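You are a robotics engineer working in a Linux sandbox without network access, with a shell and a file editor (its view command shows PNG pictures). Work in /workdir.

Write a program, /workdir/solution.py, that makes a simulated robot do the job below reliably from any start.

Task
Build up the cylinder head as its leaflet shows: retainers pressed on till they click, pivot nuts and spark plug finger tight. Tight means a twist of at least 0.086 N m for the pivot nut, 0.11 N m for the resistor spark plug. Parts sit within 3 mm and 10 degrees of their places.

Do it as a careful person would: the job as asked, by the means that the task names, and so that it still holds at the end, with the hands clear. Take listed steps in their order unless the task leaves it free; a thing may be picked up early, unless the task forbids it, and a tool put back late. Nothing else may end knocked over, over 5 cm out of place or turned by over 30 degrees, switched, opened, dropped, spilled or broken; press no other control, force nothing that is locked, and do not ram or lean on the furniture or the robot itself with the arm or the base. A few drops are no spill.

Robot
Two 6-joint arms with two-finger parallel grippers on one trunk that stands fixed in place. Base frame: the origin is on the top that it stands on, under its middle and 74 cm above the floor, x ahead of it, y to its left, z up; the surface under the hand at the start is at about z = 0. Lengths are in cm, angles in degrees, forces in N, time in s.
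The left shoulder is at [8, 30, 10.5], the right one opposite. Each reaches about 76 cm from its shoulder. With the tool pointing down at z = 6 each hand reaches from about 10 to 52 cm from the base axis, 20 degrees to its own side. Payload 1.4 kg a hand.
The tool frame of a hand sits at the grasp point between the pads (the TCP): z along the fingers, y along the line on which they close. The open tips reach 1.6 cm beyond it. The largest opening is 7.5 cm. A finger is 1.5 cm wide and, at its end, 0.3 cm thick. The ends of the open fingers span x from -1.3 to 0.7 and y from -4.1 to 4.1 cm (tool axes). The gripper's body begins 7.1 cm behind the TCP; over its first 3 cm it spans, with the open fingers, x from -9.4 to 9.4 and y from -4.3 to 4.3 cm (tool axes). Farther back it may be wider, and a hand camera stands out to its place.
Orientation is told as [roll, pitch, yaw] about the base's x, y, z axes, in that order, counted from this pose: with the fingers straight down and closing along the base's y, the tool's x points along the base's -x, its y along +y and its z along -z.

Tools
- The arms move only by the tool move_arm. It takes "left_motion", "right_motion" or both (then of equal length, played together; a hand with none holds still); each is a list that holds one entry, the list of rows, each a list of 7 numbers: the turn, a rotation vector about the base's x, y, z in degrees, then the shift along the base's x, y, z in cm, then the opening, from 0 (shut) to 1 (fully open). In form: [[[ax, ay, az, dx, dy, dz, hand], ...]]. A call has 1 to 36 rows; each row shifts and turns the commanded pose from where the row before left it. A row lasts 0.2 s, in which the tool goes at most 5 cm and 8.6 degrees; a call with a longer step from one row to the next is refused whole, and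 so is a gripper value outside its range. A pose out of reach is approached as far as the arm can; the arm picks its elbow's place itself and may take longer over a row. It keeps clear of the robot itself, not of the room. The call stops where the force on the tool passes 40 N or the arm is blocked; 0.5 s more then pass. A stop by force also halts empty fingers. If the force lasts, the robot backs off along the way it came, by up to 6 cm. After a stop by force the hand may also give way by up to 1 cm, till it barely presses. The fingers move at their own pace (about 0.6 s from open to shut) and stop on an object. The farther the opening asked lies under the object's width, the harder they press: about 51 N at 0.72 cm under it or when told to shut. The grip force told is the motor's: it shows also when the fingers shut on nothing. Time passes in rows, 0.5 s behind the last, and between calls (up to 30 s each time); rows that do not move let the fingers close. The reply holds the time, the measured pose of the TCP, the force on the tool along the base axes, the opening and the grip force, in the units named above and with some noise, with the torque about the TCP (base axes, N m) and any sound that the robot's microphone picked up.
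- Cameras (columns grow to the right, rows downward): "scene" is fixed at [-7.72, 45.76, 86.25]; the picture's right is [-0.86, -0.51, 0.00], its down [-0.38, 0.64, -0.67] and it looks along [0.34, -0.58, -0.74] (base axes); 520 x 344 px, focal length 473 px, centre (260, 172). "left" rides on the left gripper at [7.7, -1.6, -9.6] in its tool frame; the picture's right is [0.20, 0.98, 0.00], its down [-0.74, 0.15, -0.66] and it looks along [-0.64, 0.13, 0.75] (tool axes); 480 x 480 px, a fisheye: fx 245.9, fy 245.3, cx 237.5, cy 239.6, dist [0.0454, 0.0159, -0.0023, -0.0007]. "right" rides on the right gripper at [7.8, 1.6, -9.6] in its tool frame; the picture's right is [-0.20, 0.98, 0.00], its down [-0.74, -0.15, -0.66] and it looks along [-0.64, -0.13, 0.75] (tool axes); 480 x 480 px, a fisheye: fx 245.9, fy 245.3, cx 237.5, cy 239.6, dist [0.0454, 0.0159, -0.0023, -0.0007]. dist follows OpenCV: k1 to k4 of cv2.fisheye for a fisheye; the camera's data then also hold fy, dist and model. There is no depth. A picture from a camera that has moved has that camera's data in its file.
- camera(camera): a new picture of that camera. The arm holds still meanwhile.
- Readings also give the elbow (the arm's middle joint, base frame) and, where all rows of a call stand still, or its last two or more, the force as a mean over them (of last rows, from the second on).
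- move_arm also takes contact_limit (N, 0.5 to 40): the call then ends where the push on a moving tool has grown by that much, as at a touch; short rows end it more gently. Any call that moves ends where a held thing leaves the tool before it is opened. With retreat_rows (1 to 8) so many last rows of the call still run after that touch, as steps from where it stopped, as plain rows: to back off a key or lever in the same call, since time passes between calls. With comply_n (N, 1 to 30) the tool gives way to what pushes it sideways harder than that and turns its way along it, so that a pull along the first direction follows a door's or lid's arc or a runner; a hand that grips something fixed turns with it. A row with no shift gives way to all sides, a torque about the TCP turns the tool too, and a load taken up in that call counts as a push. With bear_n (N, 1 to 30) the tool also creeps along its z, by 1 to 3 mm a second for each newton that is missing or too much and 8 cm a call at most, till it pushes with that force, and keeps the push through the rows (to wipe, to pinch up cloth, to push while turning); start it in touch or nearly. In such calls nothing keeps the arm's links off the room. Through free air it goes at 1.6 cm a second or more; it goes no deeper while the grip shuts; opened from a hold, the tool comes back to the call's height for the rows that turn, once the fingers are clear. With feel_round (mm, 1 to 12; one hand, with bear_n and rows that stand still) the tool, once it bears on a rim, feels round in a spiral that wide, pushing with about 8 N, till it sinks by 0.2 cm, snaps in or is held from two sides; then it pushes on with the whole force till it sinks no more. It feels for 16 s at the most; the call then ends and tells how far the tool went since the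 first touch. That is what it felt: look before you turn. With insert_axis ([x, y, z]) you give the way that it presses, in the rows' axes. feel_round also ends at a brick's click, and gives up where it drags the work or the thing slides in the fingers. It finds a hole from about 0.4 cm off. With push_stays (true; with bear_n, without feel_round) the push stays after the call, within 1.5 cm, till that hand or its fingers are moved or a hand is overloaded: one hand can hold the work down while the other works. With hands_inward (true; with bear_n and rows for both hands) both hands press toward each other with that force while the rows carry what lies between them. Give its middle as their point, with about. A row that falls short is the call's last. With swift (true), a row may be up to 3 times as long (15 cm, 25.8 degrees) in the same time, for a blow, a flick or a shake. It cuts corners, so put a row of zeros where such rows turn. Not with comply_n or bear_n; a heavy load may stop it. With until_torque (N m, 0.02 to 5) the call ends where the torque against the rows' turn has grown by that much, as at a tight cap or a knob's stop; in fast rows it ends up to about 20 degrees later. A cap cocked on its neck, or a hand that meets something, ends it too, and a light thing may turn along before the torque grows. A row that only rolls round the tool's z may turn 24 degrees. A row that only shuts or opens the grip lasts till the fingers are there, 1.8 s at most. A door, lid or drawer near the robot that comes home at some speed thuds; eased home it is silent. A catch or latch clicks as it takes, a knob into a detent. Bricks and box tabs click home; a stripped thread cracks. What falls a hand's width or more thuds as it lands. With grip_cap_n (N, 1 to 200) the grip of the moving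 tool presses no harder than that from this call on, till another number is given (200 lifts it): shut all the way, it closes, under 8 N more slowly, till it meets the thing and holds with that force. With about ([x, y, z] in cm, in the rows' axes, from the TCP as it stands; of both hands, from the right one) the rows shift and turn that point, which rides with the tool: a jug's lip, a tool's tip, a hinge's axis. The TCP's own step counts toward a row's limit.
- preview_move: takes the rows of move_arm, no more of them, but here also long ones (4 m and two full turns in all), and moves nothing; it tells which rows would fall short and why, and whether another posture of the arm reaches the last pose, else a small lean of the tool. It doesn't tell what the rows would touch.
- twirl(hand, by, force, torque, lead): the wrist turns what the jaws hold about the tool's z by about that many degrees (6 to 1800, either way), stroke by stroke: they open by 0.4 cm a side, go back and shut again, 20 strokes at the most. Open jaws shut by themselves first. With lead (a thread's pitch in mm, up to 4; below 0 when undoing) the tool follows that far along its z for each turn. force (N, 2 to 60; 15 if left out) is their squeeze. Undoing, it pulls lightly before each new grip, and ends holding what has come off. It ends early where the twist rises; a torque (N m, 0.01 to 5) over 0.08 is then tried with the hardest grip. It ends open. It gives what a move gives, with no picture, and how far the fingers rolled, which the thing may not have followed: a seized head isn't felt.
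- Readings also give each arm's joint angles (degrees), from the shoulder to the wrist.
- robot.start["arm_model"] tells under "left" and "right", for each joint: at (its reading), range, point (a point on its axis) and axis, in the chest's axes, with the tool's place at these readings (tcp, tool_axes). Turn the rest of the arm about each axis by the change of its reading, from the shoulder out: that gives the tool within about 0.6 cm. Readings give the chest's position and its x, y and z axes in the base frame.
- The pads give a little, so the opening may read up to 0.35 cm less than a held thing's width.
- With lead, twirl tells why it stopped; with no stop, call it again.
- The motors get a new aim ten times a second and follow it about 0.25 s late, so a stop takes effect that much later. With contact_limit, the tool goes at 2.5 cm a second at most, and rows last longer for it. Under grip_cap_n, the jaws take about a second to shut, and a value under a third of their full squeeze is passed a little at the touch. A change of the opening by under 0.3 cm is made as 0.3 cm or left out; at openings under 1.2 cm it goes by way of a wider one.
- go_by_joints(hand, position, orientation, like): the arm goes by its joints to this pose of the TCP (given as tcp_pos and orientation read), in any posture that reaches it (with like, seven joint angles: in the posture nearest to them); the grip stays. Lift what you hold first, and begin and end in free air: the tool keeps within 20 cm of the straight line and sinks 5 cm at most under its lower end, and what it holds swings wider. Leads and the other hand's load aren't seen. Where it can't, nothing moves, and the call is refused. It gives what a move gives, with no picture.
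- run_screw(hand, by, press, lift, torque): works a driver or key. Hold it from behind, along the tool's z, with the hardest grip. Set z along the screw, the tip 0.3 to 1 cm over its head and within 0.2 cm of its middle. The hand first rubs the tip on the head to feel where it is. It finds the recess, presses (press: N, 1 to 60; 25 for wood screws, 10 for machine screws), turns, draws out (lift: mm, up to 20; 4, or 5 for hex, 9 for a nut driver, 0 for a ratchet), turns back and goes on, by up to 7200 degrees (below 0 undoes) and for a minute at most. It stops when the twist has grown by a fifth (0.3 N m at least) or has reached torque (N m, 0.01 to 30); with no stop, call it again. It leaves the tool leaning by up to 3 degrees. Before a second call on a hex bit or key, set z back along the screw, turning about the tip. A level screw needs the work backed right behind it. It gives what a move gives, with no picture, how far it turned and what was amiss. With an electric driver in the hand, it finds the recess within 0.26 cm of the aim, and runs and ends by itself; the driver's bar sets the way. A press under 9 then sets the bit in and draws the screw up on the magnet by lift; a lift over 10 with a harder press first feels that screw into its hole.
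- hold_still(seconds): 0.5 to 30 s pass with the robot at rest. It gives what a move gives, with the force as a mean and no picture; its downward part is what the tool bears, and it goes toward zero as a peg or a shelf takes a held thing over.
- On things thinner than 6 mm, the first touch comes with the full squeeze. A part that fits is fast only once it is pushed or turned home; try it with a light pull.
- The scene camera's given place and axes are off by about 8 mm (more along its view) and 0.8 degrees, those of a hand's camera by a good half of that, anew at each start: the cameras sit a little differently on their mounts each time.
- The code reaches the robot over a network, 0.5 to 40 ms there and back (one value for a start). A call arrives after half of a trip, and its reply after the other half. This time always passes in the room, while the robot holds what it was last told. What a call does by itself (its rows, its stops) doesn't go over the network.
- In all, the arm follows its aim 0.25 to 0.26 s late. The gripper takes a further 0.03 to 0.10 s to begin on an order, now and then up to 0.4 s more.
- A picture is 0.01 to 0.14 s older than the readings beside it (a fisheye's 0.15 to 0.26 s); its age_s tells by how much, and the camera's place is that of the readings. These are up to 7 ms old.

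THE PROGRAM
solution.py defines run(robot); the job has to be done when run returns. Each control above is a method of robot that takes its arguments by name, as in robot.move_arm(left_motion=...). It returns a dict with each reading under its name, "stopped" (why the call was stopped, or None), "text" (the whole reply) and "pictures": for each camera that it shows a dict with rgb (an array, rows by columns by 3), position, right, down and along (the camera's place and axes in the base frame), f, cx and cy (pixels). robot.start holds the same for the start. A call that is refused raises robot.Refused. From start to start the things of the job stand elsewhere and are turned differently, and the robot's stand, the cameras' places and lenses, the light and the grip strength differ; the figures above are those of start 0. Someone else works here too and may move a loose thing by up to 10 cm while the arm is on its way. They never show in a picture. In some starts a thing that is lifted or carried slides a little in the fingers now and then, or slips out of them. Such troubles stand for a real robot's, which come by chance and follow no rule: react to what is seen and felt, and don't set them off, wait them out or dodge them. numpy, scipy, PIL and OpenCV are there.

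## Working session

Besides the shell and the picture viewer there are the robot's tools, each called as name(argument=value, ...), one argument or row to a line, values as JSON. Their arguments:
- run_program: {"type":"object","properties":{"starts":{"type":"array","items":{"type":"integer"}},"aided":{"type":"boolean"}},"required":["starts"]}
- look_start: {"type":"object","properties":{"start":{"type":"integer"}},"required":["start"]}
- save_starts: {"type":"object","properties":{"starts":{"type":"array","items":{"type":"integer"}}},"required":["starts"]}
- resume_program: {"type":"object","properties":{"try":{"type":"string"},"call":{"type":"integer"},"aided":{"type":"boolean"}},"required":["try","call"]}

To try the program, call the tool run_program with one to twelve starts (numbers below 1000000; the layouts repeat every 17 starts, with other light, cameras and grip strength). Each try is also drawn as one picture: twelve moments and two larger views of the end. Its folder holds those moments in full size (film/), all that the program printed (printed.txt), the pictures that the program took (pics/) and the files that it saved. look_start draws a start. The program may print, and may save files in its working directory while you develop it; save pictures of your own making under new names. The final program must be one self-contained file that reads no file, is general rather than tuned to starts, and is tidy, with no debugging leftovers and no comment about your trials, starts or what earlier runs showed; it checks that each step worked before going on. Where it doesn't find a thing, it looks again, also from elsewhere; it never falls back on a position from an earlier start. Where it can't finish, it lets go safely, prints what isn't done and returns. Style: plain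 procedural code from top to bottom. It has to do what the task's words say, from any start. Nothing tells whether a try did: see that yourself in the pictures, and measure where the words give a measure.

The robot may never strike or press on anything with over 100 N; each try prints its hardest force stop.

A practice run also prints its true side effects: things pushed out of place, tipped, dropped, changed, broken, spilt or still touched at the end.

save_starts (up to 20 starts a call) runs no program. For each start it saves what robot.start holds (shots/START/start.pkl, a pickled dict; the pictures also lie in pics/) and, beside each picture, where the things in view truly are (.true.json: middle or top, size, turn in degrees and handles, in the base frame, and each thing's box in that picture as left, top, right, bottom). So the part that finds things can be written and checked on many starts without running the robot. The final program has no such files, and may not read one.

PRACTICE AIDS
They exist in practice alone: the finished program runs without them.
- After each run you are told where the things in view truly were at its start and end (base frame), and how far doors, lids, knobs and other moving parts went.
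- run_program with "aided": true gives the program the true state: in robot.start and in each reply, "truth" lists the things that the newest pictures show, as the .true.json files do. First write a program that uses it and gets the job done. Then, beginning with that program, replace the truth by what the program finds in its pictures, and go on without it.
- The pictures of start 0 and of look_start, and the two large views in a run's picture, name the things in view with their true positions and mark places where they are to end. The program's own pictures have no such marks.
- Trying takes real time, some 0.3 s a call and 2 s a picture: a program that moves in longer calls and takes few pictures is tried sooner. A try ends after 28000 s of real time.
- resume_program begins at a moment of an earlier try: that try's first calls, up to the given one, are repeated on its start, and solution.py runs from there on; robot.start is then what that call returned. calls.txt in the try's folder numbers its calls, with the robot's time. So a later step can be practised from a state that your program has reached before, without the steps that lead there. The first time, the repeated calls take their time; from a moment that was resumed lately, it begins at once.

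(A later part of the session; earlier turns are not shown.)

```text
[807]    ! move_arm tighten/park/travel ['right hand out of reach, approached as far as the arm can: row 1 (row 1: the arm would meet the other arm; short by 1.0 cm and 2.0 degrees)']
[808]   travel right [ 14.21 -52.54  24.  ] -> False NO WAY 
[809]    ! move_arm tighten/park/travel ['right hand out of reach, approached as far as the arm can: row 1 (row 1: the arm would meet the other arm; short by 0.7 cm and 2.0 degrees)']
[810]   travel right [ 27.75 -40.13  24.  ] -> False NO WAY 
[811]   ! move_arm tighten/travel ['left hand out of reach, approached as far as the arm can: row 4 (row 4: the arm would meet the other arm; short by 0.3 cm and 2.0 degrees)']
[812]  travel left [35.47  8.1  18.35] 2.93 -> False NO WAY 
[812] tighten nut -> False  
[812] empty_hand left -> [42.23 11.88 18.84]  
[813] empty_hand right -> [42.42 -2.61 19.56]  
Not done: pivot nut, spark plug
END calls 814 pics 257 t 1379.5 cpu 70

start 3: the program ran to its end; ended at 77 s after 42 calls; force stops 0; side effects: none; picture: runs/029_start3/film.png
truly, at the start (base frame, cm): push rod guide middle [4.9, -10.8, 0.8], turned -6.0 degrees; valve spring middle [10.8, -1.4, 1.5], turned 171.0 degrees; push rod middle [31.1, -24.7, 6.1], turned -90.0 degrees; rocker arm middle [12.4, -17.7, 0.9], turned -19.0 degrees; valve spring middle [37.0, -9.1, 1.5], turned 74.0 degrees; push rod middle [31.1, -29.1, 6.1], turned -90.0 degrees; rocker arm middle [18.5, 12.5, 0.9], turned -148.0 degrees; spring retainer middle [15.0, -1.7, 0.5], turned -69.0 degrees; pivot nut middle [16.0, -27.2, 0.8], turned 143.0 degrees; spring retainer middle [37.9, -4.3, 0.5], turned -82.0 degrees; pivot nut middle [26.0, -36.3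, 0.8], turned -28.0 degrees; resistor spark plug middle [36.1, -25.3, 0.9], turned -7.0 degrees; cylinder head leaflet middle [54.2, -12.2, 13.3], turned -97.0 degrees
truly, at the end (base frame, cm): push rod guide middle [4.9, -10.8, 0.8], turned -6.0 degrees; valve spring middle [10.8, -1.4, 1.5], turned 171.0 degrees; push rod middle [31.1, -24.7, 6.1], turned -90.0 degrees; rocker arm middle [12.4, -17.7, 0.9], turned -19.0 degrees; valve spring middle [37.0, -9.1, 1.5], turned 74.0 degrees; push rod middle [31.1, -29.1, 6.1], turned -90.0 degrees; rocker arm middle [18.5, 12.5, 0.9], turned -148.0 degrees; spring retainer middle [15.0, -1.7, 0.5], turned -69.0 degrees; pivot nut middle [16.0, -27.2, 0.8], turned 143.0 degrees; spring retainer middle [37.9, -4.3, 0.5], turned -82.0 degrees; pivot nut middle [26.0, -36.3, 0.8], turned -28.0 degrees; resistor spark plug middle [36.1, -25.3, 0.9], turned -7.0 degrees
[41] find_head -> None [27.64 -9.42 -0.56] [array([ 54.32, -12.48])] T[54.2, -12.2, 13.3] y-97.0 t0 z[0.0, 26.5] (8s)
[41] empty_hand left -> [21.43 48.6  24.19]  
[41] empty_hand right -> [ 25.26 -13.1   26.85]  
Not done: push rod guide, valve spring, valve spring, spring retainer, spring retainer, push rod, push rod, rocker arm, rocker arm, pivot nut, pivot nut, spark plug
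END calls 42 pics 19 t 77.0 cpu 9

start 4: the program ran to its end; ended at 1178 s after 698 calls; force stops 0; side effects: none; picture: runs/029_start4/film.png
truly, at the start (base frame, cm): push rod guide middle [48.0, 3.0, 0.8], turned 86.0 degrees; valve spring middle [38.9, 6.6, 1.5], turned 72.0 degrees; push rod middle [41.1, -19.7, 6.1], turned -90.0 degrees; rocker arm middle [26.3, 9.9, 0.9], turned -66.0 degrees; valve spring middle [32.6, 25.9, 1.5], turned 100.0 degrees; push rod middle [41.1, -24.1, 6.1], turned -90.0 degrees; rocker arm middle [46.5, -9.3, 0.9], turned 110.0 degrees; spring retainer middle [40.4, 14.7, 0.5], turned 40.0 degrees; pivot nut middle [46.6, -30.5, 0.8], turned 166.0 degrees; spring retainer middle [20.2, -16.2, 0.5], turned -61.0 degrees; pivot nut middle [36.6, -33.5, 0.8], turned -53.0 degrees; resistor spark plug middle [20.4, -1.6, 0.9], turned -104.0 degrees; cylinder head leaflet middle [64.4, -3.2, 13.3], turned -98.0 degrees
truly, at the end (base frame, cm): push rod guide middle [38.1, -4.0, 9.3], turned -91.0 degrees; valve spring middle [34.5, -1.9, 10.0], turned 87.0 degrees; push rod middle [39.0, -6.1, 6.7], turned -90.0 degrees; rocker arm middle [26.3, 9.9, 0.9], turned -66.0 degrees; valve spring middle [34.5, -6.1, 10.0], turned -87.0 degrees; push rod middle [33.9, -18.8, 0.3], turned 108.0 degrees; rocker arm middle [46.5, -9.3, 0.9], turned 110.0 degrees; spring retainer middle [34.5, -1.9, 11.6], turned 39.0 degrees; pivot nut middle [46.6, -30.5, 0.8], turned 166.0 degrees; spring retainer middle [34.5, -6.1, 11.6], turned -64.0 degrees; pivot nut middle [36.6, -33.5, 0.8], turned -53.0 degrees; resistor spark plug middle [20.4, -1.6, 0.9], turned -104.0 degrees
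e_move rod (2.00,2.10) -> (5.54,right,500,None) at [ 40.64 -24.     6.17] lean 30 tilt 0 w 0.6 
[675]   see_on_table right rod 25 -> False 0.25 [ 40.64 -24.     6.17] T[33.9, -18.8, 0.3] y108.0 t90 z[-0.1, 0.7] 
[676] pick right rod 500 -> False F [0.1, -0.3, 1.1] w 1.77 T[33.9, -18.8, 0.3] y108.0 t90 z[-0.1, 0.7] 
[676] choose_move rod (2.00,2.10) -> (5.57,right,824,None) at [ 40.64 -24.     6.17] lean 30 tilt 0 w 0.6 
[679]   see_on_table right rod 25 -> False 0.28 [ 40.64 -24.     6.17] T[33.9, -18.8, 0.3] y108.0 t90 z[-0.1, 0.7] 
[680] pick right rod 824 -> False F [-0.7, 0.6, 0.8] w 1.77 T[33.9, -18.8, 0.3] y108.0 t90 z[-0.1, 0.7] 
[680] choose_move rod (2.00,2.10) -> (5.58,right,518,None) at [ 40.64 -24.     6.17] lean 30 tilt 0 w 0.6 
[683]   see_on_table right rod 25 -> False 0.40 [ 40.64 -24.     6.17] T[33.9, -18.8, 0.3] y108.0 t90 z[-0.1, 0.7] 
[684] pick right rod 518 -> False F [0.8, 0.2, 1.6] w 1.77 T[33.9, -18.8, 0.3] y108.0 t90 z[-0.1, 0.7] 
[684] choose_move rod (2.00,2.10) -> (5.70,right,536,None) at [ 40.64 -24.     6.17] lean 30 tilt 0 w 0.6 
[686]   see_on_table right rod 25 -> False 0.41 [ 40.64 -24.     6.17] T[33.9, -18.8, 0.3] y108.0 t90 z[-0.1, 0.7] 
[687] pick right rod 536 -> False F [-0.1, 0.5, 0.5] w 1.77 T[33.9, -18.8, 0.3] y108.0 t90 z[-0.1, 0.7] 
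[687] choose_move rod (2.00,2.10) -> (5.73,right,806,None) at [ 40.64 -24.     6.17] lean 30 tilt 0 w 0.6 
[690]   see_on_table right rod 25 -> False 0.38 [ 40.64 -24.     6.17] T[33.9, -18.8, 0.3] y108.0 t90 z[-0.1, 0.7] 
[691] pick right rod 806 -> False F [-0.6, 0.4, -0.3] w 1.77 T[33.9, -18.8, 0.3] y108.0 t90 z[-0.1, 0.7] 
[691] choose_move rod (2.00,2.10) -> (5.78,right,447,None) at [ 40.64 -24.     6.17] lean 35 tilt 0 w 0.6 
[693]   see_on_table right rod 25 -> False 0.36 [ 40.64 -24.     6.17] T[33.9, -18.8, 0.3] y108.0 t90 z[-0.1, 0.7] 
[694] pick right rod 447 -> False F [0.7, 0.5, -0.3] w 1.77 T[33.9, -18.8, 0.3] y108.0 t90 z[-0.1, 0.7] 
[694] choose_move rod (2.00,2.10) -> (5.79,right,861,None) at [ 40.64 -24.     6.17] lean 35 tilt 0 w 0.6 
[696]   see_on_table right rod 25 -> False 0.26 [ 40.64 -24.     6.17] T[33.9, -18.8, 0.3] y108.0 t90 z[-0.1, 0.7] 
[697] pick right rod 861 -> False F [-0.2, 0.1, -0.6] w 1.77 T[33.9, -18.8, 0.3] y108.0 t90 z[-0.1, 0.7] 
[697] empty_hand left -> [21.34 47.92 23.71]  
[697] empty_hand right -> [ 39.88 -23.73  15.1 ]  
Not done: push rod, rocker arm, rocker arm, pivot nut, pivot nut, spark plug
END calls 698 pics 269 t 1177.7 cpu 83

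start 5: the program ran to its end; ended at 1426 s after 844 calls; force stops 0; side effects: none; picture: runs/029_start5/film.png
truly, at the start (base frame, cm): push rod guide middle [24.6, 13.5, 0.8], turned 97.0 degrees; valve spring middle [39.0, 12.8, 1.5], turned -55.0 degrees; push rod middle [41.1, -19.7, 6.1], turned -90.0 degrees; rocker arm middle [17.5, -7.3, 0.9], turned -49.0 degrees; valve spring middle [37.2, 20.4, 1.5], turned -139.0 degrees; push rod middle [41.1, -24.1, 6.1], turned -90.0 degrees; rocker arm middle [32.2, -32.3, 0.9], turned 48.0 degrees; spring retainer middle [43.6, 8.5, 0.5], turned 4.0 degrees; pivot nut middle [20.0, -15.5, 0.8], turned -48.0 degrees; spring retainer middle [34.0, 7.5, 0.5], turned -36.0 degrees; pivot nut middle [30.8, -25.6, 0.8], turned -64.0 degrees; resistor spark plug middle [26.6, -15.9, 0.9], turned -28.0 degrees; cylinder head leaflet middle [60.4, -11.3, 13.3], turned -88.0 degrees
truly, at the end (base frame, cm): push rod guide middle [38.1, -4.0, 9.3], turned -91.0 degrees; valve spring middle [34.5, -1.9, 10.0], turned -9.0 degrees; rocker arm middle [36.9, -6.2, 13.0], turned -90.0 degrees; valve spring middle [34.5, -6.1, 10.0], turned -64.0 degrees; push rod middle [39.0, -6.2, 6.7], turned -87.0 degrees; rocker arm middle [36.9, -1.9, 13.0], turned -90.0 degrees; spring retainer middle [34.5, -1.9, 11.6], turned 39.0 degrees; pivot nut middle [32.4, -41.6, 0.8], turned -179.0 degrees; spring retainer middle [34.5, -6.1, 11.6], turned -37.0 degrees; pivot nut middle [30.8, -25.6, 0.8], turned -64.0 degrees; resistor spark plug middle [26.6, -15.9, 0.9], turned -28.0 degrees
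t 4 -> True 0.64 [ 20.01 -15.9    0.98] 
[795]   see_on_table left nut 4 -> True 0.72 [ 20.06 -15.78   0.98] 
[796] pick left nut 75 -> False F [0.6, -0.7, -0.7] w 2.9 T[19.9, -15.4, 0.8] y-49.0 t90 z[0.0, 1.5] 
[796] choose_move nut (0,-2.10) -> (11.76,right,402,[ 32.   -43.18   0.75]) at [ 20.06 -15.78   0.98] lean 0 tilt 0 w 2.36 
[799]   see_on_table right nut 25 -> True 0.61 [ 20.14 -15.9    0.98] 
[801]   see_on_table right nut 6 -> True 0.62 [ 20.2  -15.98   0.98] 
[805]   see_on_table right nut 4 -> True 0.62 [ 20.32 -15.96   0.98] 
[807]   see_on_table right nut 4 -> True 0.58 [ 20.28 -16.03   0.98] 
[809] pick right nut 402 -> True F [-0.9, -0.1, -1.2] w 2.25 T[19.5, -16.2, 4.6] y-47.0 t90 z[3.9, 5.4] 
[814]  see_on_table right nut 15 -> True 0.69 [ 32.33 -42.54   0.75] 
[814] set_down right [ 32.   -43.18   0.75] -> True  
[814] empty_hand right -> [ 32.03 -42.53   5.86]  
[814] choose_move nut (0,-2.10) -> (6.84,right,219,None) at [ 32.33 -42.54   0.75] lean 35 tilt 0 w 1.73 
[816]   see_on_table right nut 25 -> True 0.77 [ 32.39 -42.28   0.75] 
[818]   see_on_table right nut 6 -> True 0.76 [ 32.33 -42.24   0.75] 
[821]   feel_table right nut -> True 0.39 
[822]   see_on_table right nut 4 -> True 0.71 [ 32.26 -42.36   1.14] 
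[824]   see_on_table right nut 4 -> True 0.72 [ 32.26 -42.37   1.14] 
[825] pick right nut 219 -> False F [-0.3, 0.1, -1.3] w 2.94 T[32.4, -41.6, 0.8] y-179.0 t90 z[0.0, 1.5] 
[825] choose_move nut (0,-2.10) -> (6.76,right,216,None) at [ 32.26 -42.37   1.14] lean 40 tilt 0 w 1.73 
[827]   see_on_table right nut 25 -> True 0.69 [ 32.31 -42.24   1.14] 
[829]   see_on_table right nut 6 -> True 0.69 [ 32.31 -42.23   1.13] 
[833]   feel_table right nut -> True 0.51 
[834]   see_on_table right nut 4 -> True 0.50 [ 32.15 -42.35   1.64] 
[836]   see_on_table right nut 4 -> True 0.54 [ 32.11 -42.33   1.64] 
[837] pick right nut 216 -> False F [0.9, 0.4, -1.1] w 2.94 T[32.4, -41.6, 0.8] y-179.0 t90 z[0.0, 1.5] 
[837] choose_move nut (0,-2.10) -> (6.97,right,318,None) at [ 32.11 -42.33   1.64] lean 40 tilt 0 w 1.73 
[840]   see_on_table right nut 25 -> True 0.44 [ 32.35 -41.7    1.64] 
[842]   see_on_table right nut 6 -> True 0.41 [ 32.44 -41.31   1.64] 
[843] pick right nut 318 -> False F [0.6, 0.0, -0.8] w 2.94 T[32.4, -41.6, 0.8] y-179.0 t90 z[0.0, 1.5] 
[843] empty_hand left -> [20.14 48.49 24.05]  
[843] empty_hand right -> [ 32.79 -41.2    6.62]  
Not done: pivot nut, pivot nut, spark plug
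END calls 844 pics 306 t 1426.3 cpu 91

start 6: the program ran to its end; ended at 634 s after 386 calls; force stops 0; side effects: none; picture: runs/029_start6/film.png
truly, at the start (base frame, cm): push rod guide middle [42.0, 20.2, 0.8], turned -83.0 degrees; valve spring middle [14.2, 9.7, 1.5], turned -136.0 degrees; push rod middle [41.1, -9.7, 6.1], turned -90.0 degrees; rocker arm middle [24.7, -1.6, 0.9], turned -145.0 degrees; valve spring middle [36.4, 22.0, 1.5], turned -64.0 degrees; push rod middle [41.1, -14.1, 6.1], turned -90.0 degrees; rocker arm middle [26.6, -24.7, 0.9], turned -93.0 degrees; spring retainer middle [23.7, 8.0, 0.5], turned 114.0 degrees; pivot nut middle [33.2, -12.9, 0.8], turned -126.0 degrees; spring retainer middle [46.9, 4.8, 0.5], turned 124.0 degrees; pivot nut middle [25.3, -36.3, 0.8], turned 99.0 degrees; resistor spark plug middle [31.6, -21.2, 0.9], turned -116.0 degrees; cylinder head leaflet middle [65.2, 4.4, 13.3], turned -85.0 degrees
truly, at the end (base frame, cm): push rod guide middle [38.0, 6.0, 9.3], turned -90.0 degrees; valve spring middle [27.2, 25.7, 1.5], turned -36.0 degrees; push rod middle [41.1, -9.7, 6.1], turned -90.0 degrees; rocker arm middle [24.7, -1.6, 0.9], turned -145.0 degrees; valve spring middle [34.5, 3.9, 10.0], turned -48.0 degrees; push rod middle [41.1, -14.1, 6.1], turned -90.0 degrees; rocker arm middle [26.6, -24.7, 0.9], turned -93.0 degrees; pivot nut middle [33.2, -12.9, 0.8], turned -126.0 degrees; spring retainer middle [46.9, 4.8, 0.5], turned 124.0 degrees; pivot nut middle [25.3, -36.3, 0.8], turned 99.0 degrees; resistor spark plug middle [31.6, -21.2, 0.9], turned -116.0 degrees
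on_table left spring 4 -> True 0.48 [27.2  25.71  2.04] 
[324] pick left spring 353 -> False F [0.2, 0.0, -0.8] w 3.28 T[28.1, 25.1, 1.5] y-45.0 t0 z[0.0, 3.0] 
[324] choose_move spring (-2.50,2.10) -> (4.75,left,209,None) at [27.2  25.71  2.04] lean 15 tilt 0 w 2.1 
[327]   see_on_table left spring 25 -> True 0.52 [26.83 25.78  2.04] 
[329]   see_on_table left spring 6 -> True 0.50 [26.85 25.89  2.04] 
[334]   feel_table left spring -> True 0.08 
[335]   see_on_table left spring 4 -> True 0.45 [26.74 26.08  2.12] 
[337]   see_on_table left spring 4 -> True 0.51 [26.86 26.05  2.12] 
[338] pick left spring 209 -> False F [-0.3, -0.4, -0.1] w 3.28 T[28.1, 25.1, 1.5] y-45.0 t0 z[0.0, 3.0] 
[338] choose_move spring (-2.50,2.10) -> (4.76,left,371,None) at [26.86 26.05  2.12] lean 15 tilt 0 w 2.1 
[341]   see_on_table left spring 25 -> True 0.44 [26.92 25.29  2.12] 
[343]   see_on_table left spring 6 -> True 0.48 [26.86 25.23  2.12] 
[347]   feel_table left spring -> True 0.08 
[348]   see_on_table left spring 4 -> True 0.48 [26.93 25.63  2.2 ] 
[350]   see_on_table left spring 4 -> True 0.47 [26.46 25.63  2.2 ] 
[351] pick left spring 371 -> False F [0.0, -1.3, -1.0] w 3.28 T[27.7, 25.4, 1.5] y-45.0 t0 z[0.0, 3.0] 
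[351] choose_move spring (-2.50,2.10) -> (4.77,left,191,None) at [26.46 25.63  2.2 ] lean 15 tilt 0 w 2.1 
[354]   see_on_table left spring 25 -> True 0.51 [26.5  26.32  2.2 ] 
[356]   see_on_table left spring 6 -> True 0.56 [26.51 26.4   2.2 ] 
[360]   feel_table left spring -> True 0.07 
[361]   see_on_table left spring 4 -> True 0.43 [26.4  26.6   2.27] 
[363]   see_on_table left spring 4 -> True 0.45 [26.23 26.8   2.27] 
[364] pick left spring 191 -> False F [-0.5, 0.1, -0.2] w 3.28 T[27.4, 25.6, 1.5] y-37.0 t0 z[0.0, 3.0] 
[364] choose_move spring (-2.50,2.10) -> (4.79,left,389,None) at [26.23 26.8   2.27] lean 15 tilt 0 w 2.1 
[367]   see_on_table left spring 25 -> True 0.46 [26.29 25.77  2.27] 
[369]   see_on_table left spring 6 -> True 0.44 [26.3  25.62  2.27] 
[375]   feel_table left spring -> True 0.07 
[376]   see_on_table left spring 4 -> True 0.45 [26.04 25.3   2.33] 
[377] pick left spring 389 -> False F [0.5, -0.6, -1.3] w 3.28 T[27.2, 25.7, 1.5] y-36.0 t0 z[0.0, 3.0] 
[377] empty_hand left -> [25.67 26.57  7.65]  
[378] empty_hand right -> [ 21.   -48.26  23.79]  
Not done: valve spring, spring retainer, spring retainer, push rod, push rod, rocker arm, rocker arm, pivot nut, pivot nut, spark plug
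END calls 378 pics 135 t 633.7 cpu 49

start 7: the program ran to its end; ended at 1627 s after 911 calls; force stops 0; side effects: none; picture: runs/029_start7/film.png
truly, at the start (base frame, cm): push rod guide middle [47.7, 14.3, 0.8], turned -99.0 degrees; valve spring middle [38.3, 41.2, 1.5], turned -158.0 degrees; push rod middle [41.1, 0.3, 6.1], turned -90.0 degrees; rocker arm middle [13.1, -18.8, 0.9], turned 112.0 degrees; valve spring middle [19.7, 15.6, 1.5], turned -162.0 degrees; push rod middle [41.1, -4.1, 6.1], turned -90.0 degrees; rocker arm middle [16.2, 2.5, 0.9], turned 36.0 degrees; spring retainer middle [23.4, 8.9, 0.5], turned -45.0 degrees; pivot nut middle [22.4, -10.6, 0.8], turned 147.0 degrees; spring retainer middle [42.2, 27.8, 0.5], turned -21.0 degrees; pivot nut middle [25.4, 1.4, 0.8], turned 164.0 degrees; resistor spark plug middle [46.3, 1.1, 0.9], turned -116.0 degrees; cylinder head leaflet middle [65.2, 14.1, 13.3], turned -100.0 degrees
truly, at the end (base frame, cm): push rod guide middle [38.1, 16.0, 9.3], turned -90.0 degrees; valve spring middle [34.5, 13.9, 10.0], turned -171.0 degrees; rocker arm middle [36.9, 13.9, 12.9], turned -88.0 degrees; valve spring middle [34.5, 18.1, 10.0], turned -81.0 degrees; rocker arm middle [36.9, 18.1, 12.9], turned -93.0 degrees; spring retainer middle [34.5, 13.9, 11.6], turned 20.0 degrees; pivot nut middle [37.0, 13.9, 13.9], turned 110.0 degrees; spring retainer middle [34.5, 18.1, 11.6], turned -36.0 degrees; pivot nut middle [37.0, 18.1, 13.9], turned 159.0 degrees; resistor spark plug middle [29.8, 16.0, 11.0], turned 139.0 degrees
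lse score 0.00 
[653]   locate right True -> [-0.03  2.03 13.34] tilt [0.51 0.43] s 0.00 0.79 ih [-0.41  0.    0.24  0.59] F [-0.1, -0.9, 1.8] w 1.64 T[37.0, 18.1, 14.7] y180.0 t0 z[13.5, 15.9] 
[653]  pass_gates right [ 0.   2.1 13.5] True -> True  
[655] insert right (0,2.10) -> True  
[655]  choose_turn nut -> (1.59,left,15,40,120)  
[766]  ! move_arm tighten ['stopped in row 6 (left hand): the held thing left the tool; the commanded pose is now the measured one']
[774] tighten nut -> True  
=== step 11 plug (-7.2, 0) call 774 t 1346.2 cpu 60
[774] choose_move plug (-7.20,0) -> (9.76,right,231,None) at [46.81  2.18  0.97] lean 15 tilt 0 w 2.17 
[777]   see_on_table right plug 25 -> True 0.68 [46.44  2.07  0.97] 
[779]   see_on_table right plug 6 -> True 0.63 [46.36  2.08  0.97] 
[781]   feel_table right plug -> True 0.35 
[782]   see_on_table right plug 4 -> True 0.64 [46.6   1.8   1.32] 
[784]   see_on_table right plug 4 -> True 0.64 [46.62  1.8   1.32] 
[786] pick right plug 231 -> True F [-0.9, 0.0, -1.2] w 2.08 T[46.1, 0.9, 3.7] y-116.0 t91 z[2.6, 4.7] 
[791]  watch right 2.17 -> True  
[793]   locate right True -> [-7.06 -0.12  9.44] tilt [0.8  2.38] s 0.80 0.63 ih [-0.24 -0.03  0.48  2.45] F [0.3, 0.3, 0.8] w 2.08 T[30.1, 16.0, 13.0] y136.0 t2 z[9.3, 16.7] 
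[799]   locate right True -> [-7.53  0.22  8.71] tilt [-0.06  0.01] s 0.79 0.67 ih [-0.17 -0.04  0.6   2.68] F [-1.6, 0.9, -0.2] w 2.08 T[29.6, 16.1, 12.4] y136.0 t0 z[8.7, 16.0] 
[806]   locate right True -> [-7.12 -0.1   9.  ] tilt [0.06 0.11] s 0.79 0.65 ih [-0.25 -0.04  0.54  2.74] F [0.0, -0.3, -0.2] w 2.08 T[30.0, 15.8, 12.6] y136.0 t0 z[9.0, 16.3] 
[813]   locate right True -> [-7.34  0.04  8.86] tilt [-0.09  0.45] s 0.79 0.66 ih [-0.21 -0.04  0.57  2.78] F [0.1, -0.1, 0.2] w 2.08 T[29.8, 15.9, 12.5] y136.0 t0 z[8.8, 16.1] 
[820]   locate right True -> [-7.17  0.18  8.35] tilt [-0.46 -1.58] s 0.77 0.66 ih [-0.15 -0.03  0.54  2.36] F [-0.6, -1.1, 3.1] w 2.08 T[29.9, 16.0, 12.0] y136.0 t1 z[8.3, 15.7] 
[823]   locate right True -> [-7.34  0.17  7.83] tilt [ 0.05 -0.53] s 0.80 0.66 ih [-0.13  0.01  0.53  3.14] F [-3.3, -2.9, 1.9] w 2.08 T[29.8, 16.0, 11.5] y139.0 t0 z[7.8, 15.1] 
[823]  pass_gates right [-7.2  0.   7.8] True -> True  
[825] insert right (-7.20,0) -> True  (2s)
[825]  choose_turn plug -> (0.36,left,10,20,120)  
[910] tighten plug -> True  
[910] empty_hand left -> [29.46 16.67 16.95]  
[911] empty_hand right -> [ 21.76 -48.29  24.26]  
END calls 911 pics 236 t 1627.2 cpu 65

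start 9: the program ran to its end; ended at 2182 s after 1272 calls; force stops 0; side effects: none; picture: runs/029_start9/film.png
truly, at the start (base frame, cm): push rod guide middle [10.5, -3.5, 0.8], turned -152.0 degrees; valve spring middle [45.0, -13.5, 1.5], turned -8.0 degrees; push rod middle [41.1, -19.7, 6.1], turned -90.0 degrees; rocker arm middle [21.1, -14.5, 0.9], turned -145.0 degrees; valve spring middle [44.8, 21.8, 1.5], turned 49.0 degrees; push rod middle [41.1, -24.1, 6.1], turned -90.0 degrees; rocker arm middle [28.4, -28.2, 0.9], turned -73.0 degrees; spring retainer middle [40.7, 9.6, 0.5], turned 180.0 degrees; pivot nut middle [28.0, -18.4, 0.8], turned 124.0 degrees; spring retainer middle [34.2, 19.8, 0.5], turned 100.0 degrees; pivot nut middle [19.5, -32.7, 0.8], turned -36.0 degrees; resistor spark plug middle [18.9, -5.5, 0.9], turned 4.0 degrees; cylinder head leaflet middle [63.8, -9.0, 13.3], turned -94.0 degrees
truly, at the end (base frame, cm): push rod guide middle [38.0, -4.0, 9.3], turned -91.0 degrees; valve spring middle [34.5, -6.1, 10.0], turned 50.0 degrees; push rod middle [38.9, -2.0, 6.7], turned -91.0 degrees; rocker arm middle [36.9, -2.0, 13.0], turned -90.0 degrees; valve spring middle [34.5, -2.0, 10.0], turned -8.0 degrees; push rod middle [39.1, -6.2, 6.7], turned -89.0 degrees; rocker arm middle [36.9, -6.1, 13.0], turned -90.0 degrees; spring retainer middle [34.5, -6.1, 11.6], turned 171.0 degrees; pivot nut middle [37.0, -1.9, 14.0], turned 158.0 degrees; spring retainer middle [34.5, -1.9, 11.6], turned 100.0 degrees; pivot nut middle [37.0, -6.1, 14.0], turned -174.0 degrees; resistor spark plug middle [29.8, -4.0, 11.0], turned 84.0 degrees
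   locate right True -> [-0.24  2.18 14.76] tilt [0.92 2.65] s 0.77 0.64 ih [ 0.02 -0.   -0.02 -2.47] F [0.5, 1.5, 0.1] w 1.63 T[36.8, -1.7, 16.0] y166.0 t5 z[14.8, 17.2] 
[1019]   locate right True -> [-0.    2.07 14.66] tilt [0.79 0.95] s 0.76 0.65 ih [-0.01 -0.   -0.02 -1.25] F [0.9, 0.4, 0.2] w 1.63 T[37.0, -1.9, 15.9] y166.0 t3 z[14.7, 17.1] 
[1022]   locate right True -> [ 0.03  2.08 13.78] tilt [0.21 1.31] s 0.77 0.79 ih [ 0.08  0.   -0.   -0.42] F [0.2, -1.0, 2.8] w 1.63 T[37.0, -1.9, 15.1] y166.0 t2 z[13.9, 16.2] 
[1025]   locate right True -> [-0.03  2.07 13.37] tilt [0.45 0.25] s 0.77 0.80 ih [ 0.06  0.    0.02 -1.47] F [0.1, -0.4, 2.2] w 1.63 T[37.0, -1.9, 14.7] y166.0 t0 z[13.5, 15.9] 
[1025]  pass_gates right [ 0.   2.1 13.5] True -> True  
[1027] insert right (0,2.10) -> True  (2s)
[1027]  choose_turn nut -> (2.00,right,30,100,120)  
[1145]  ! move_arm tighten ['stopped in row 4 (right hand): the held thing left the tool; the commanded pose is now the measured one']
[1154] tighten nut -> True  
=== step 11 plug (-7.2, 0) call 1154 t 1948.3 cpu 93
[1154] choose_move plug (-7.20,0) -> (6.84,right,318,None) at [17.84 -5.68  0.97] lean 40 tilt 0 w 2.17 
[1156]   see_on_table right plug 25 -> True 0.66 [17.86 -5.53  0.97] 
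[1158]   see_on_table right plug 6 -> True 0.66 [17.8  -5.66  0.97] 
[1162]   feel_table right plug -> True -0.02 
[1163]   see_on_table right plug 4 -> True 0.62 [17.88 -6.12  0.95] 
[1165]   see_on_table right plug 4 -> True 0.71 [17.94 -5.72  0.95] 
[1167] pick right plug 318 -> True F [0.8, 0.5, -1.3] w 2.05 T[18.9, -5.6, 4.2] y3.0 t91 z[3.1, 5.2] 
[1171]  watch right 2.17 -> True  
[1173]   locate right True -> [-7.01 -0.06  9.39] tilt [-1.37  0.5 ] s 0.79 0.39 ih [-0.07  0.1   0.05  2.17] F [-0.6, -0.9, -1.7] w 2.05 T[30.1, -4.0, 13.0] y75.0 t3 z[9.3, 16.7] 
[1179]   locate right True -> [-7.22  0.06  9.16] tilt [-0.22 -0.59] s 0.79 0.39 ih [-0.07  0.08  0.03  2.3 ] F [-0.5, -1.1, 0.1] w 2.05 T[30.0, -4.0, 12.8] y75.0 t5 z[9.0, 16.5] 
[1182]   locate right True -> [-7.23 -0.01  7.78] tilt [0.83 0.46] s 0.78 0.40 ih [-0.1  -0.01  0.1   0.98] F [-2.3, -0.2, 2.7] w 2.05 T[29.8, -4.0, 11.5] y84.0 t0 z[7.8, 15.1] 
[1182]  pass_gates right [-7.2  0.   7.8] True -> True  
[1184] insert right (-7.20,0) -> True  
[1184]  choose_turn plug -> (0.36,right,10,110,120)  
[1268] tighten plug -> True  
[1268] empty_hand left -> [21.22 48.79 24.72]  
[1268] empty_hand right -> [29.28 -4.22 17.52]  
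END calls 1269 pics 367 t 2181.6 cpu 96

start 10: the program ran to its end; ended at 347 s after 184 calls; force stops 0; side effects: ch spring0 is still touched; picture: runs/029_start10/film.png
truly, at the start (base frame, cm): push rod guide middle [36.4, 24.3, 0.8], turned -159.0 degrees; valve spring middle [44.8, 30.0, 1.5], turned 101.0 degrees; push rod middle [41.1, -9.7, 6.1], turned -90.0 degrees; rocker arm middle [47.6, 12.8, 0.9], turned -177.0 degrees; valve spring middle [23.7, 5.9, 1.5], turned 129.0 degrees; push rod middle [41.1, -14.1, 6.1], turned -90.0 degrees; rocker arm middle [17.1, -22.0, 0.9], turned -8.0 degrees; spring retainer middle [23.9, 36.3, 0.5], turned -45.0 degrees; pivot nut middle [22.6, 14.1, 0.8], turned -83.0 degrees; spring retainer middle [33.0, 15.6, 0.5], turned -106.0 degrees; pivot nut middle [26.5, -23.5, 0.8], turned -4.0 degrees; resistor spark plug middle [26.0, -0.9, 0.9], turned -139.0 degrees; cylinder head leaflet middle [65.7, 9.8, 13.3], turned -94.0 degrees
truly, at the end (base frame, cm): push rod guide middle [38.0, 6.0, 9.3], turned -90.0 degrees; valve spring middle [35.0, 3.4, 14.8], turned 101.0 degrees; push rod middle [41.1, -9.7, 6.1], turned -90.0 degrees; rocker arm middle [47.6, 12.8, 0.9], turned -177.0 degrees; valve spring middle [23.7, 5.9, 1.5], turned 129.0 degrees; push rod middle [41.1, -14.1, 6.1], turned -90.0 degrees; rocker arm middle [17.1, -22.0, 0.9], turned -8.0 degrees; spring retainer middle [23.9, 36.3, 0.5], turned -45.0 degrees; spring retainer middle [33.0, 15.6, 0.5], turned -106.0 degrees; pivot nut middle [26.5, -23.5, 0.8], turned -4.0 degrees; resistor spark plug middle [26.0, -0.9, 0.9], turned -139.0 degrees; cylinder head leaflet middle [65.7, 9.8, 13.3],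 turned -94.0 degrees
-0.22 27.05] F [0.1, -1.1, 0.5] w 2.0 T[34.5, 3.7, 14.3] y101.0 t28 z[12.4, 16.2] 
[178]   locate left True -> [-2.54 -2.09 12.77] tilt [0.02 0.14] s 0.65 0.30 ih [-0.02  0.01 -0.22 27.05] F [-0.5, -0.4, 0.6] w 2.0 T[34.6, 4.0, 14.4] y101.0 t29 z[12.5, 16.3] 
[181]   locate left True -> [-1.39 -2.57 12.7 ] tilt [-28.52   1.61] s 0.63 0.50 ih [ 0.04  0.04 -0.36 -0.89] F [0.6, -1.1, 0.7] w 2.0 T[35.0, 3.5, 13.9] y101.0 t31 z[12.0, 15.9] 
[181]  pass_gates left [-2.5  -2.1   8.45] True -> False  
[184]   locate left True -> [-0.03 -2.7  13.96] tilt [-50.74   1.08] s 0.65 0.41 ih [  0.01  -0.02   0.43 -33.31] F [0.5, 0.4, -1.0] w 2.0 T[35.0, 3.4, 14.8] y101.0 t31 z[12.9, 16.8] 
Traceback (most recent call last):
  File "/workdir/dv.py", line 107, in guarded
    try: f()
         ~^^
  File "/workdir/dv.py", line 111, in <lambda>
    def run(robot): guarded(lambda:core.run(Spy(robot)))
                                   ~~~~~~~~^^^^^^^^^^^^
  File "/workdir/core.py", line 1659, in run
    while steps and fit_part(*steps[0]):
                    ~~~~~~~~^^^^^^^^^^^
  File "/workdir/dv.py", line 102, in fit_part2
    return _fit_part(kind,place,*a)
  File "/workdir/core.py", line 1646, in fit_part
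    if insert(hand, place):
       ~~~~~~^^^^^^^^^^^^^
  File "/workdir/dv.py", line 59, in g
    try: r=f(*a,**k)
           ~^^^^^^^^
  File "/workdir/core.py", line 1550, in insert
    align(hand, seat, hover, watched)
    ~~~~~^^^^^^^^^^^^^^^^^^^^^^^^^^^^
  File "/workdir/dv.py", line 59, in g
    try: r=f(*a,**k)
           ~^^^^^^^^
  File "/workdir/core.py", line 1507, in align
    settle(hand, tool_for(hand, seat, height), ARM[hand]["held"]["in_hand"][:3, 3], 0.07)
    ~~~~~~^^^^^^^^^^^^^^^^^^^^^^^^^^^^^^^^^^^^^^^^^^^^^^^^^^^^^^^^^^^^^^^^^^^^^^^^^^^^^^^
  File "/workdir/dv.py", line 59, in g
    try: r=f(*a,**k)
           ~^^^^^^^^
  File "/workdir/core.py", line 829, in settle
    follow(hand, [aim + back * share for share in (0.5, 1, 1, 0.75, 0.5, 0.25, 0)])
    ~~~~~~^^^^^^^^^^^^^^^^^^^^^^^^^^^^^^^^^^^^^^^^^^^^^^^^^^^^^^^^^^^^^^^^^^^^^^^^^
  File "/workdir/core.py", line 691, in follow
    commands = commands_for(hand, path)
  File "/workdir/core.py", line 685, in commands_for
    commands += list(between(last, command, int(max(norm(step[:3]) / 4.8, norm(step[3:]) / 8.4)) + 1))
                                            ~~~^^^^^^^^^^^^^^^^^^^^^^^^^^^^^^^^^^^^^^^^^^^^^^^^^
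ValueError: cannot convert float NaN to integer

END calls 184 pics 82 t 347.0 cpu 57

start 11: the program ran to its end; ended at 751 s after 533 calls; force stops 1, the hardest at 45 N; side effects: none; picture: runs/029_start11/film.png
truly, at the start (base frame, cm): push rod guide middle [17.4, -5.2, 0.8], turned 149.0 degrees; valve spring middle [19.8, 15.7, 1.5], turned -3.0 degrees; push rod middle [36.1, -14.7, 6.1], turned -90.0 degrees; rocker arm middle [53.0, -17.0, 0.9], turned 6.0 degrees; valve spring middle [16.3, 3.6, 1.5], turned 146.0 degrees; push rod middle [36.1, -19.1, 6.1], turned -90.0 degrees; rocker arm middle [21.5, 10.1, 0.9], turned -77.0 degrees; spring retainer middle [5.1, 12.9, 0.5], turned 121.0 degrees; pivot nut middle [32.3, -15.7, 0.8], turned -168.0 degrees; spring retainer middle [38.3, 16.9, 0.5], turned 128.0 degrees; pivot nut middle [28.2, -8.6, 0.8], turned 21.0 degrees; resistor spark plug middle [40.5, 7.9, 0.9], turned 37.0 degrees; cylinder head leaflet middle [56.9, 14.0, 13.3], turned -88.0 degrees
truly, at the end (base frame, cm): push rod guide middle [33.0, 1.0, 9.3], turned -90.0 degrees; valve spring middle [19.8, 15.7, 1.5], turned -3.0 degrees; push rod middle [36.1, -14.7, 6.1], turned -90.0 degrees; rocker arm middle [53.0, -17.0, 0.9], turned 6.0 degrees; valve spring middle [33.5, 38.8, 1.5], turned -176.0 degrees; push rod middle [36.1, -19.1, 6.1], turned -90.0 degrees; rocker arm middle [21.5, 10.1, 0.9], turned -77.0 degrees; spring retainer middle [5.1, 12.9, 0.5], turned 121.0 degrees; pivot nut middle [32.3, -15.7, 0.8], turned -168.0 degrees; spring retainer middle [38.3, 16.9, 0.5], turned 128.0 degrees; pivot nut middle [28.2, -8.6, 0.8], turned 21.0 degrees; resistor spark plug middle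 [40.5, 7.9, 0.9], turned 37.0 degrees
insert left (-2.50,-2.10) -> False  (5s)
[478]   see_on_table left spring 15 -> True 0.64 [27.4  18.27  1.5 ] 
[478]  set_down left [28. 18.  0.] -> True  
[478] empty_hand left -> [28.45 -0.73 17.17]  
[478] choose_move spring (-2.50,-2.10) -> (4.99,right,534,None) at [18.67 15.89  1.5 ] lean 20 tilt 0 w 2.1 
[478] choose_move spring (-2.50,-2.10) -> (4.98,left,120,None) at [27.4  18.27  1.5 ] lean 20 tilt 0 w 2.1 
[480]   see_on_table left spring 25 -> True 0.65 [27.4  18.31  1.5 ] 
[482]   see_on_table left spring 6 -> True 0.71 [27.18 18.23  1.5 ] 
[487]   feel_table left spring -> True 0.12 
[488]   see_on_table left spring 4 -> True 0.62 [27.24 18.12  1.62] 
[490]   see_on_table left spring 4 -> True 0.63 [27.35 18.14  1.62] 
[492] pick left spring 120 -> True F [0.2, 0.3, -1.2] w 2.02 T[27.9, 18.2, 5.1] y56.0 t0 z[3.6, 6.6] 
[496]  watch left 5.40 -> True  
[498]   locate left True -> [-2.75 -1.98 14.  ] tilt [-1.79 -0.01] s 0.76 0.58 ih [ 0.08  0.05 -0.08 -2.26] F [-1.2, 2.4, -1.9] w 2.02 T[29.2, -1.0, 15.5] y41.0 t0 z[14.0, 17.0] 
[504]   locate left True -> [-2.37 -2.11 12.79] tilt [-1.97  0.73] s 0.77 0.56 ih [ 0.09  0.03 -0.01 -4.  ] F [1.2, -1.6, 1.7] w 2.02 T[29.5, -1.1, 14.3] y41.0 t2 z[12.7, 15.8] 
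[511]   locate left True -> [-2.5  -2.   12.72] tilt [ 1.96 -0.71] s 0.76 0.50 ih [ 0.01  0.03  0.03 -1.91] F [1.7, -1.8, 0.9] w 2.02 T[29.4, -1.0, 14.3] y41.0 t4 z[12.7, 15.8] 
[517]   locate left True -> [-2.5  -2.06 12.89] tilt [ 0.28 -0.2 ] s 0.77 0.55 ih [ 0.03  0.05 -0.   -1.53] F [1.5, -1.0, 1.6] w 2.02 T[29.4, -1.1, 14.4] y41.0 t2 z[12.9, 15.9] 
[520]   locate left True -> [-2.59 -2.13 11.26] tilt [ 0.68 -0.41] s 0.76 0.51 ih [ 0.07  0.02 -0.05 -1.23] F [1.5, -1.5, 0.4] w 2.02 T[29.4, -1.2, 12.8] y41.0 t2 z[11.2, 14.3] 
[523]   locate left True -> [-1.71 -2.29  7.82] tilt [-20.51   5.4 ] s 0.74 0.62 ih [  0.33   0.04   0.83 -23.13] F [2.0, -1.2, 1.3] w 2.02 T[29.5, -1.1, 10.0] y42.0 t1 z[8.5, 11.5] 
[523]  pass_gates left [-2.5  -2.1   8.45] True -> False  
[524] insert left (-2.50,-2.10) -> False  
[530]   see_on_table left spring 15 -> True 0.61 [32.33 39.34  1.5 ] 
[530]  set_down left [32. 40.  0.] -> True  
[530] empty_hand left -> [27.95 -0.54 17.68]  
[530] empty_hand left -> [31.56 40.08  6.9 ]  
[531] empty_hand right -> [ 21.53 -47.28  23.75]  
Not done: valve spring, valve spring, spring retainer, spring retainer, push rod, push rod, rocker arm, rocker arm, pivot nut, pivot nut, spark plug
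END calls 531 pics 174 t 750.7 cpu 62

start 12: the program ran to its end; ended at 1831 s after 1012 calls; force stops 0; side effects: none; picture: runs/029_start12/film.png
truly, at the start (base frame, cm): push rod guide middle [19.3, 2.0, 0.8], turned -176.0 degrees; valve spring middle [46.6, 7.3, 1.5], turned 154.0 degrees; push rod middle [41.1, -29.7, 6.1], turned -90.0 degrees; rocker arm middle [33.1, -25.9, 0.9], turned -126.0 degrees; valve spring middle [19.0, -9.4, 1.5], turned 117.0 degrees; push rod middle [41.1, -34.2, 6.1], turned -90.0 degrees; rocker arm middle [33.6, -0.9, 0.9], turned -82.0 degrees; spring retainer middle [23.3, -9.5, 0.5], turned 94.0 degrees; pivot nut middle [29.1, -49.6, 0.8], turned 100.0 degrees; spring retainer middle [34.4, 8.4, 0.5], turned -4.0 degrees; pivot nut middle [28.6, -42.4, 0.8], turned 114.0 degrees; resistor spark plug middle [20.2, -39.4, 0.9], turned 68.0 degrees; cylinder head leaflet middle [59.6, -25.5, 13.3], turned -81.0 degrees
truly, at the end (base frame, cm): push rod guide middle [38.1, -14.0, 9.3], turned -90.0 degrees; valve spring middle [34.5, -11.9, 10.0], turned 125.0 degrees; push rod middle [39.0, -16.2, 6.7], turned -64.0 degrees; rocker arm middle [36.9, -16.1, 13.0], turned -89.0 degrees; valve spring middle [34.5, -16.2, 10.0], turned 57.0 degrees; rocker arm middle [36.9, -11.9, 12.9], turned -89.0 degrees; spring retainer middle [34.5, -11.9, 11.6], turned 95.0 degrees; pivot nut middle [37.0, -11.9, 13.9], turned 70.0 degrees; spring retainer middle [34.5, -16.1, 11.6], turned 36.0 degrees; pivot nut middle [37.0, -16.1, 14.0], turned 157.0 degrees; resistor spark plug middle [29.8, -14.0, 11.0], turned 163.0 degrees
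.36 -39.91   1.32] 
[878]   see_on_table right plug 4 -> True 0.64 [ 20.39 -39.85   1.31] 
[880] pick right plug 225 -> True F [-0.1, -0.2, -1.8] w 2.09 T[20.3, -39.6, 4.3] y69.0 t91 z[3.3, 5.4] 
[884]  watch right 2.17 -> True  
[886]   locate right True -> [-7.11  0.01  9.44] tilt [1.65 1.43] s 0.54 0.54 ih [-0.06 -0.05  0.11  0.87] F [-0.1, -0.4, 0.4] w 2.09 T[29.8, -14.0, 13.2] y164.0 t3 z[9.4, 16.9] 
[892]   locate right True -> [-7.53  0.22  9.08] tilt [-0.14  0.17] s 0.53 0.47 ih [-0.08  0.1   0.14  0.91] F [-0.2, 0.3, 0.8] w 2.09 T[29.5, -13.9, 12.8] y164.0 t0 z[9.1, 16.4] 
[899]   locate right True -> [-7.16  0.    9.08] tilt [-0.26  0.06] s 0.73 0.49 ih [-0.14  0.09  0.26  1.23] F [-0.4, 1.6, -1.5] w 2.09 T[29.9, -14.2, 12.6] y164.0 t0 z[8.9, 16.2] 
[902]   locate right True -> [-6.68  0.08  8.6 ] tilt [-1.46  0.71] s 0.72 0.49 ih [-0.07  0.08  0.24  2.93] F [-1.3, -0.5, 4.5] w 2.09 T[30.3, -14.0, 12.2] y164.0 t2 z[8.5, 15.9] 
[905]   locate right True -> [-6.39  0.17  8.61] tilt [-2.43  0.68] s 0.72 0.48 ih [-0.1   0.06  0.23  3.89] F [0.1, -2.0, 3.0] w 2.09 T[30.5, -13.9, 12.2] y165.0 t2 z[8.5, 15.9] 
[905]  pass_gates right [-7.2  0.   7.8] True -> False  
[908]   locate right True -> [-6.52  0.12  9.74] tilt [-0.81 -0.25] s 0.54 0.46 ih [-0.05 -0.05  0.05  2.51] F [-0.5, 0.1, -1.2] w 2.09 T[30.2, -14.0, 13.4] y165.0 t1 z[9.8, 17.1] 
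[912]   locate right True -> [-7.52  0.11  9.11] tilt [-0.65  0.5 ] s 0.74 0.46 ih [-0.16  0.08  0.27  3.11] F [0.1, 0.9, 0.1] w 2.09 T[29.5, -14.1, 12.6] y164.0 t0 z[9.0, 16.3] 
[916]   locate right True -> [-7.22  0.02  8.92] tilt [-0.1   0.04] s 0.71 0.46 ih [-0.17  0.06  0.31  3.2 ] F [-0.4, 0.3, 0.0] w 2.09 T[29.8, -14.2, 12.4] y164.0 t0 z[8.8, 16.1] 
[919]   locate right True -> [-7.23  0.11  7.82] tilt [-0.58  1.04] s 0.75 0.50 ih [-0.06  0.04  0.37  4.46] F [-1.3, -1.6, 3.8] w 2.09 T[29.8, -14.0, 11.5] y163.0 t0 z[7.8, 15.1] 
[919]  pass_gates right [-7.2  0.   7.8] True -> True  
[921] insert right (-7.20,0) -> True  (3s)
[921]  choose_turn plug -> (0.39,right,10,90,120)  
[1003]  ! move_arm tighten ['stopped in row 7 (right hand): the held thing left the tool; the commanded pose is now the measured one']
[1004]  ! move_arm tighten ['stopped in row 5 (right hand): the held thing left the tool; the commanded pose is now the measured one']
[1011] tighten plug -> True  
[1011] empty_hand left -> [21.44 48.33 24.62]  
[1011] empty_hand right -> [ 29.44 -14.53  16.77]  
END calls 1012 pics 277 t 1831.3 cpu 81
```

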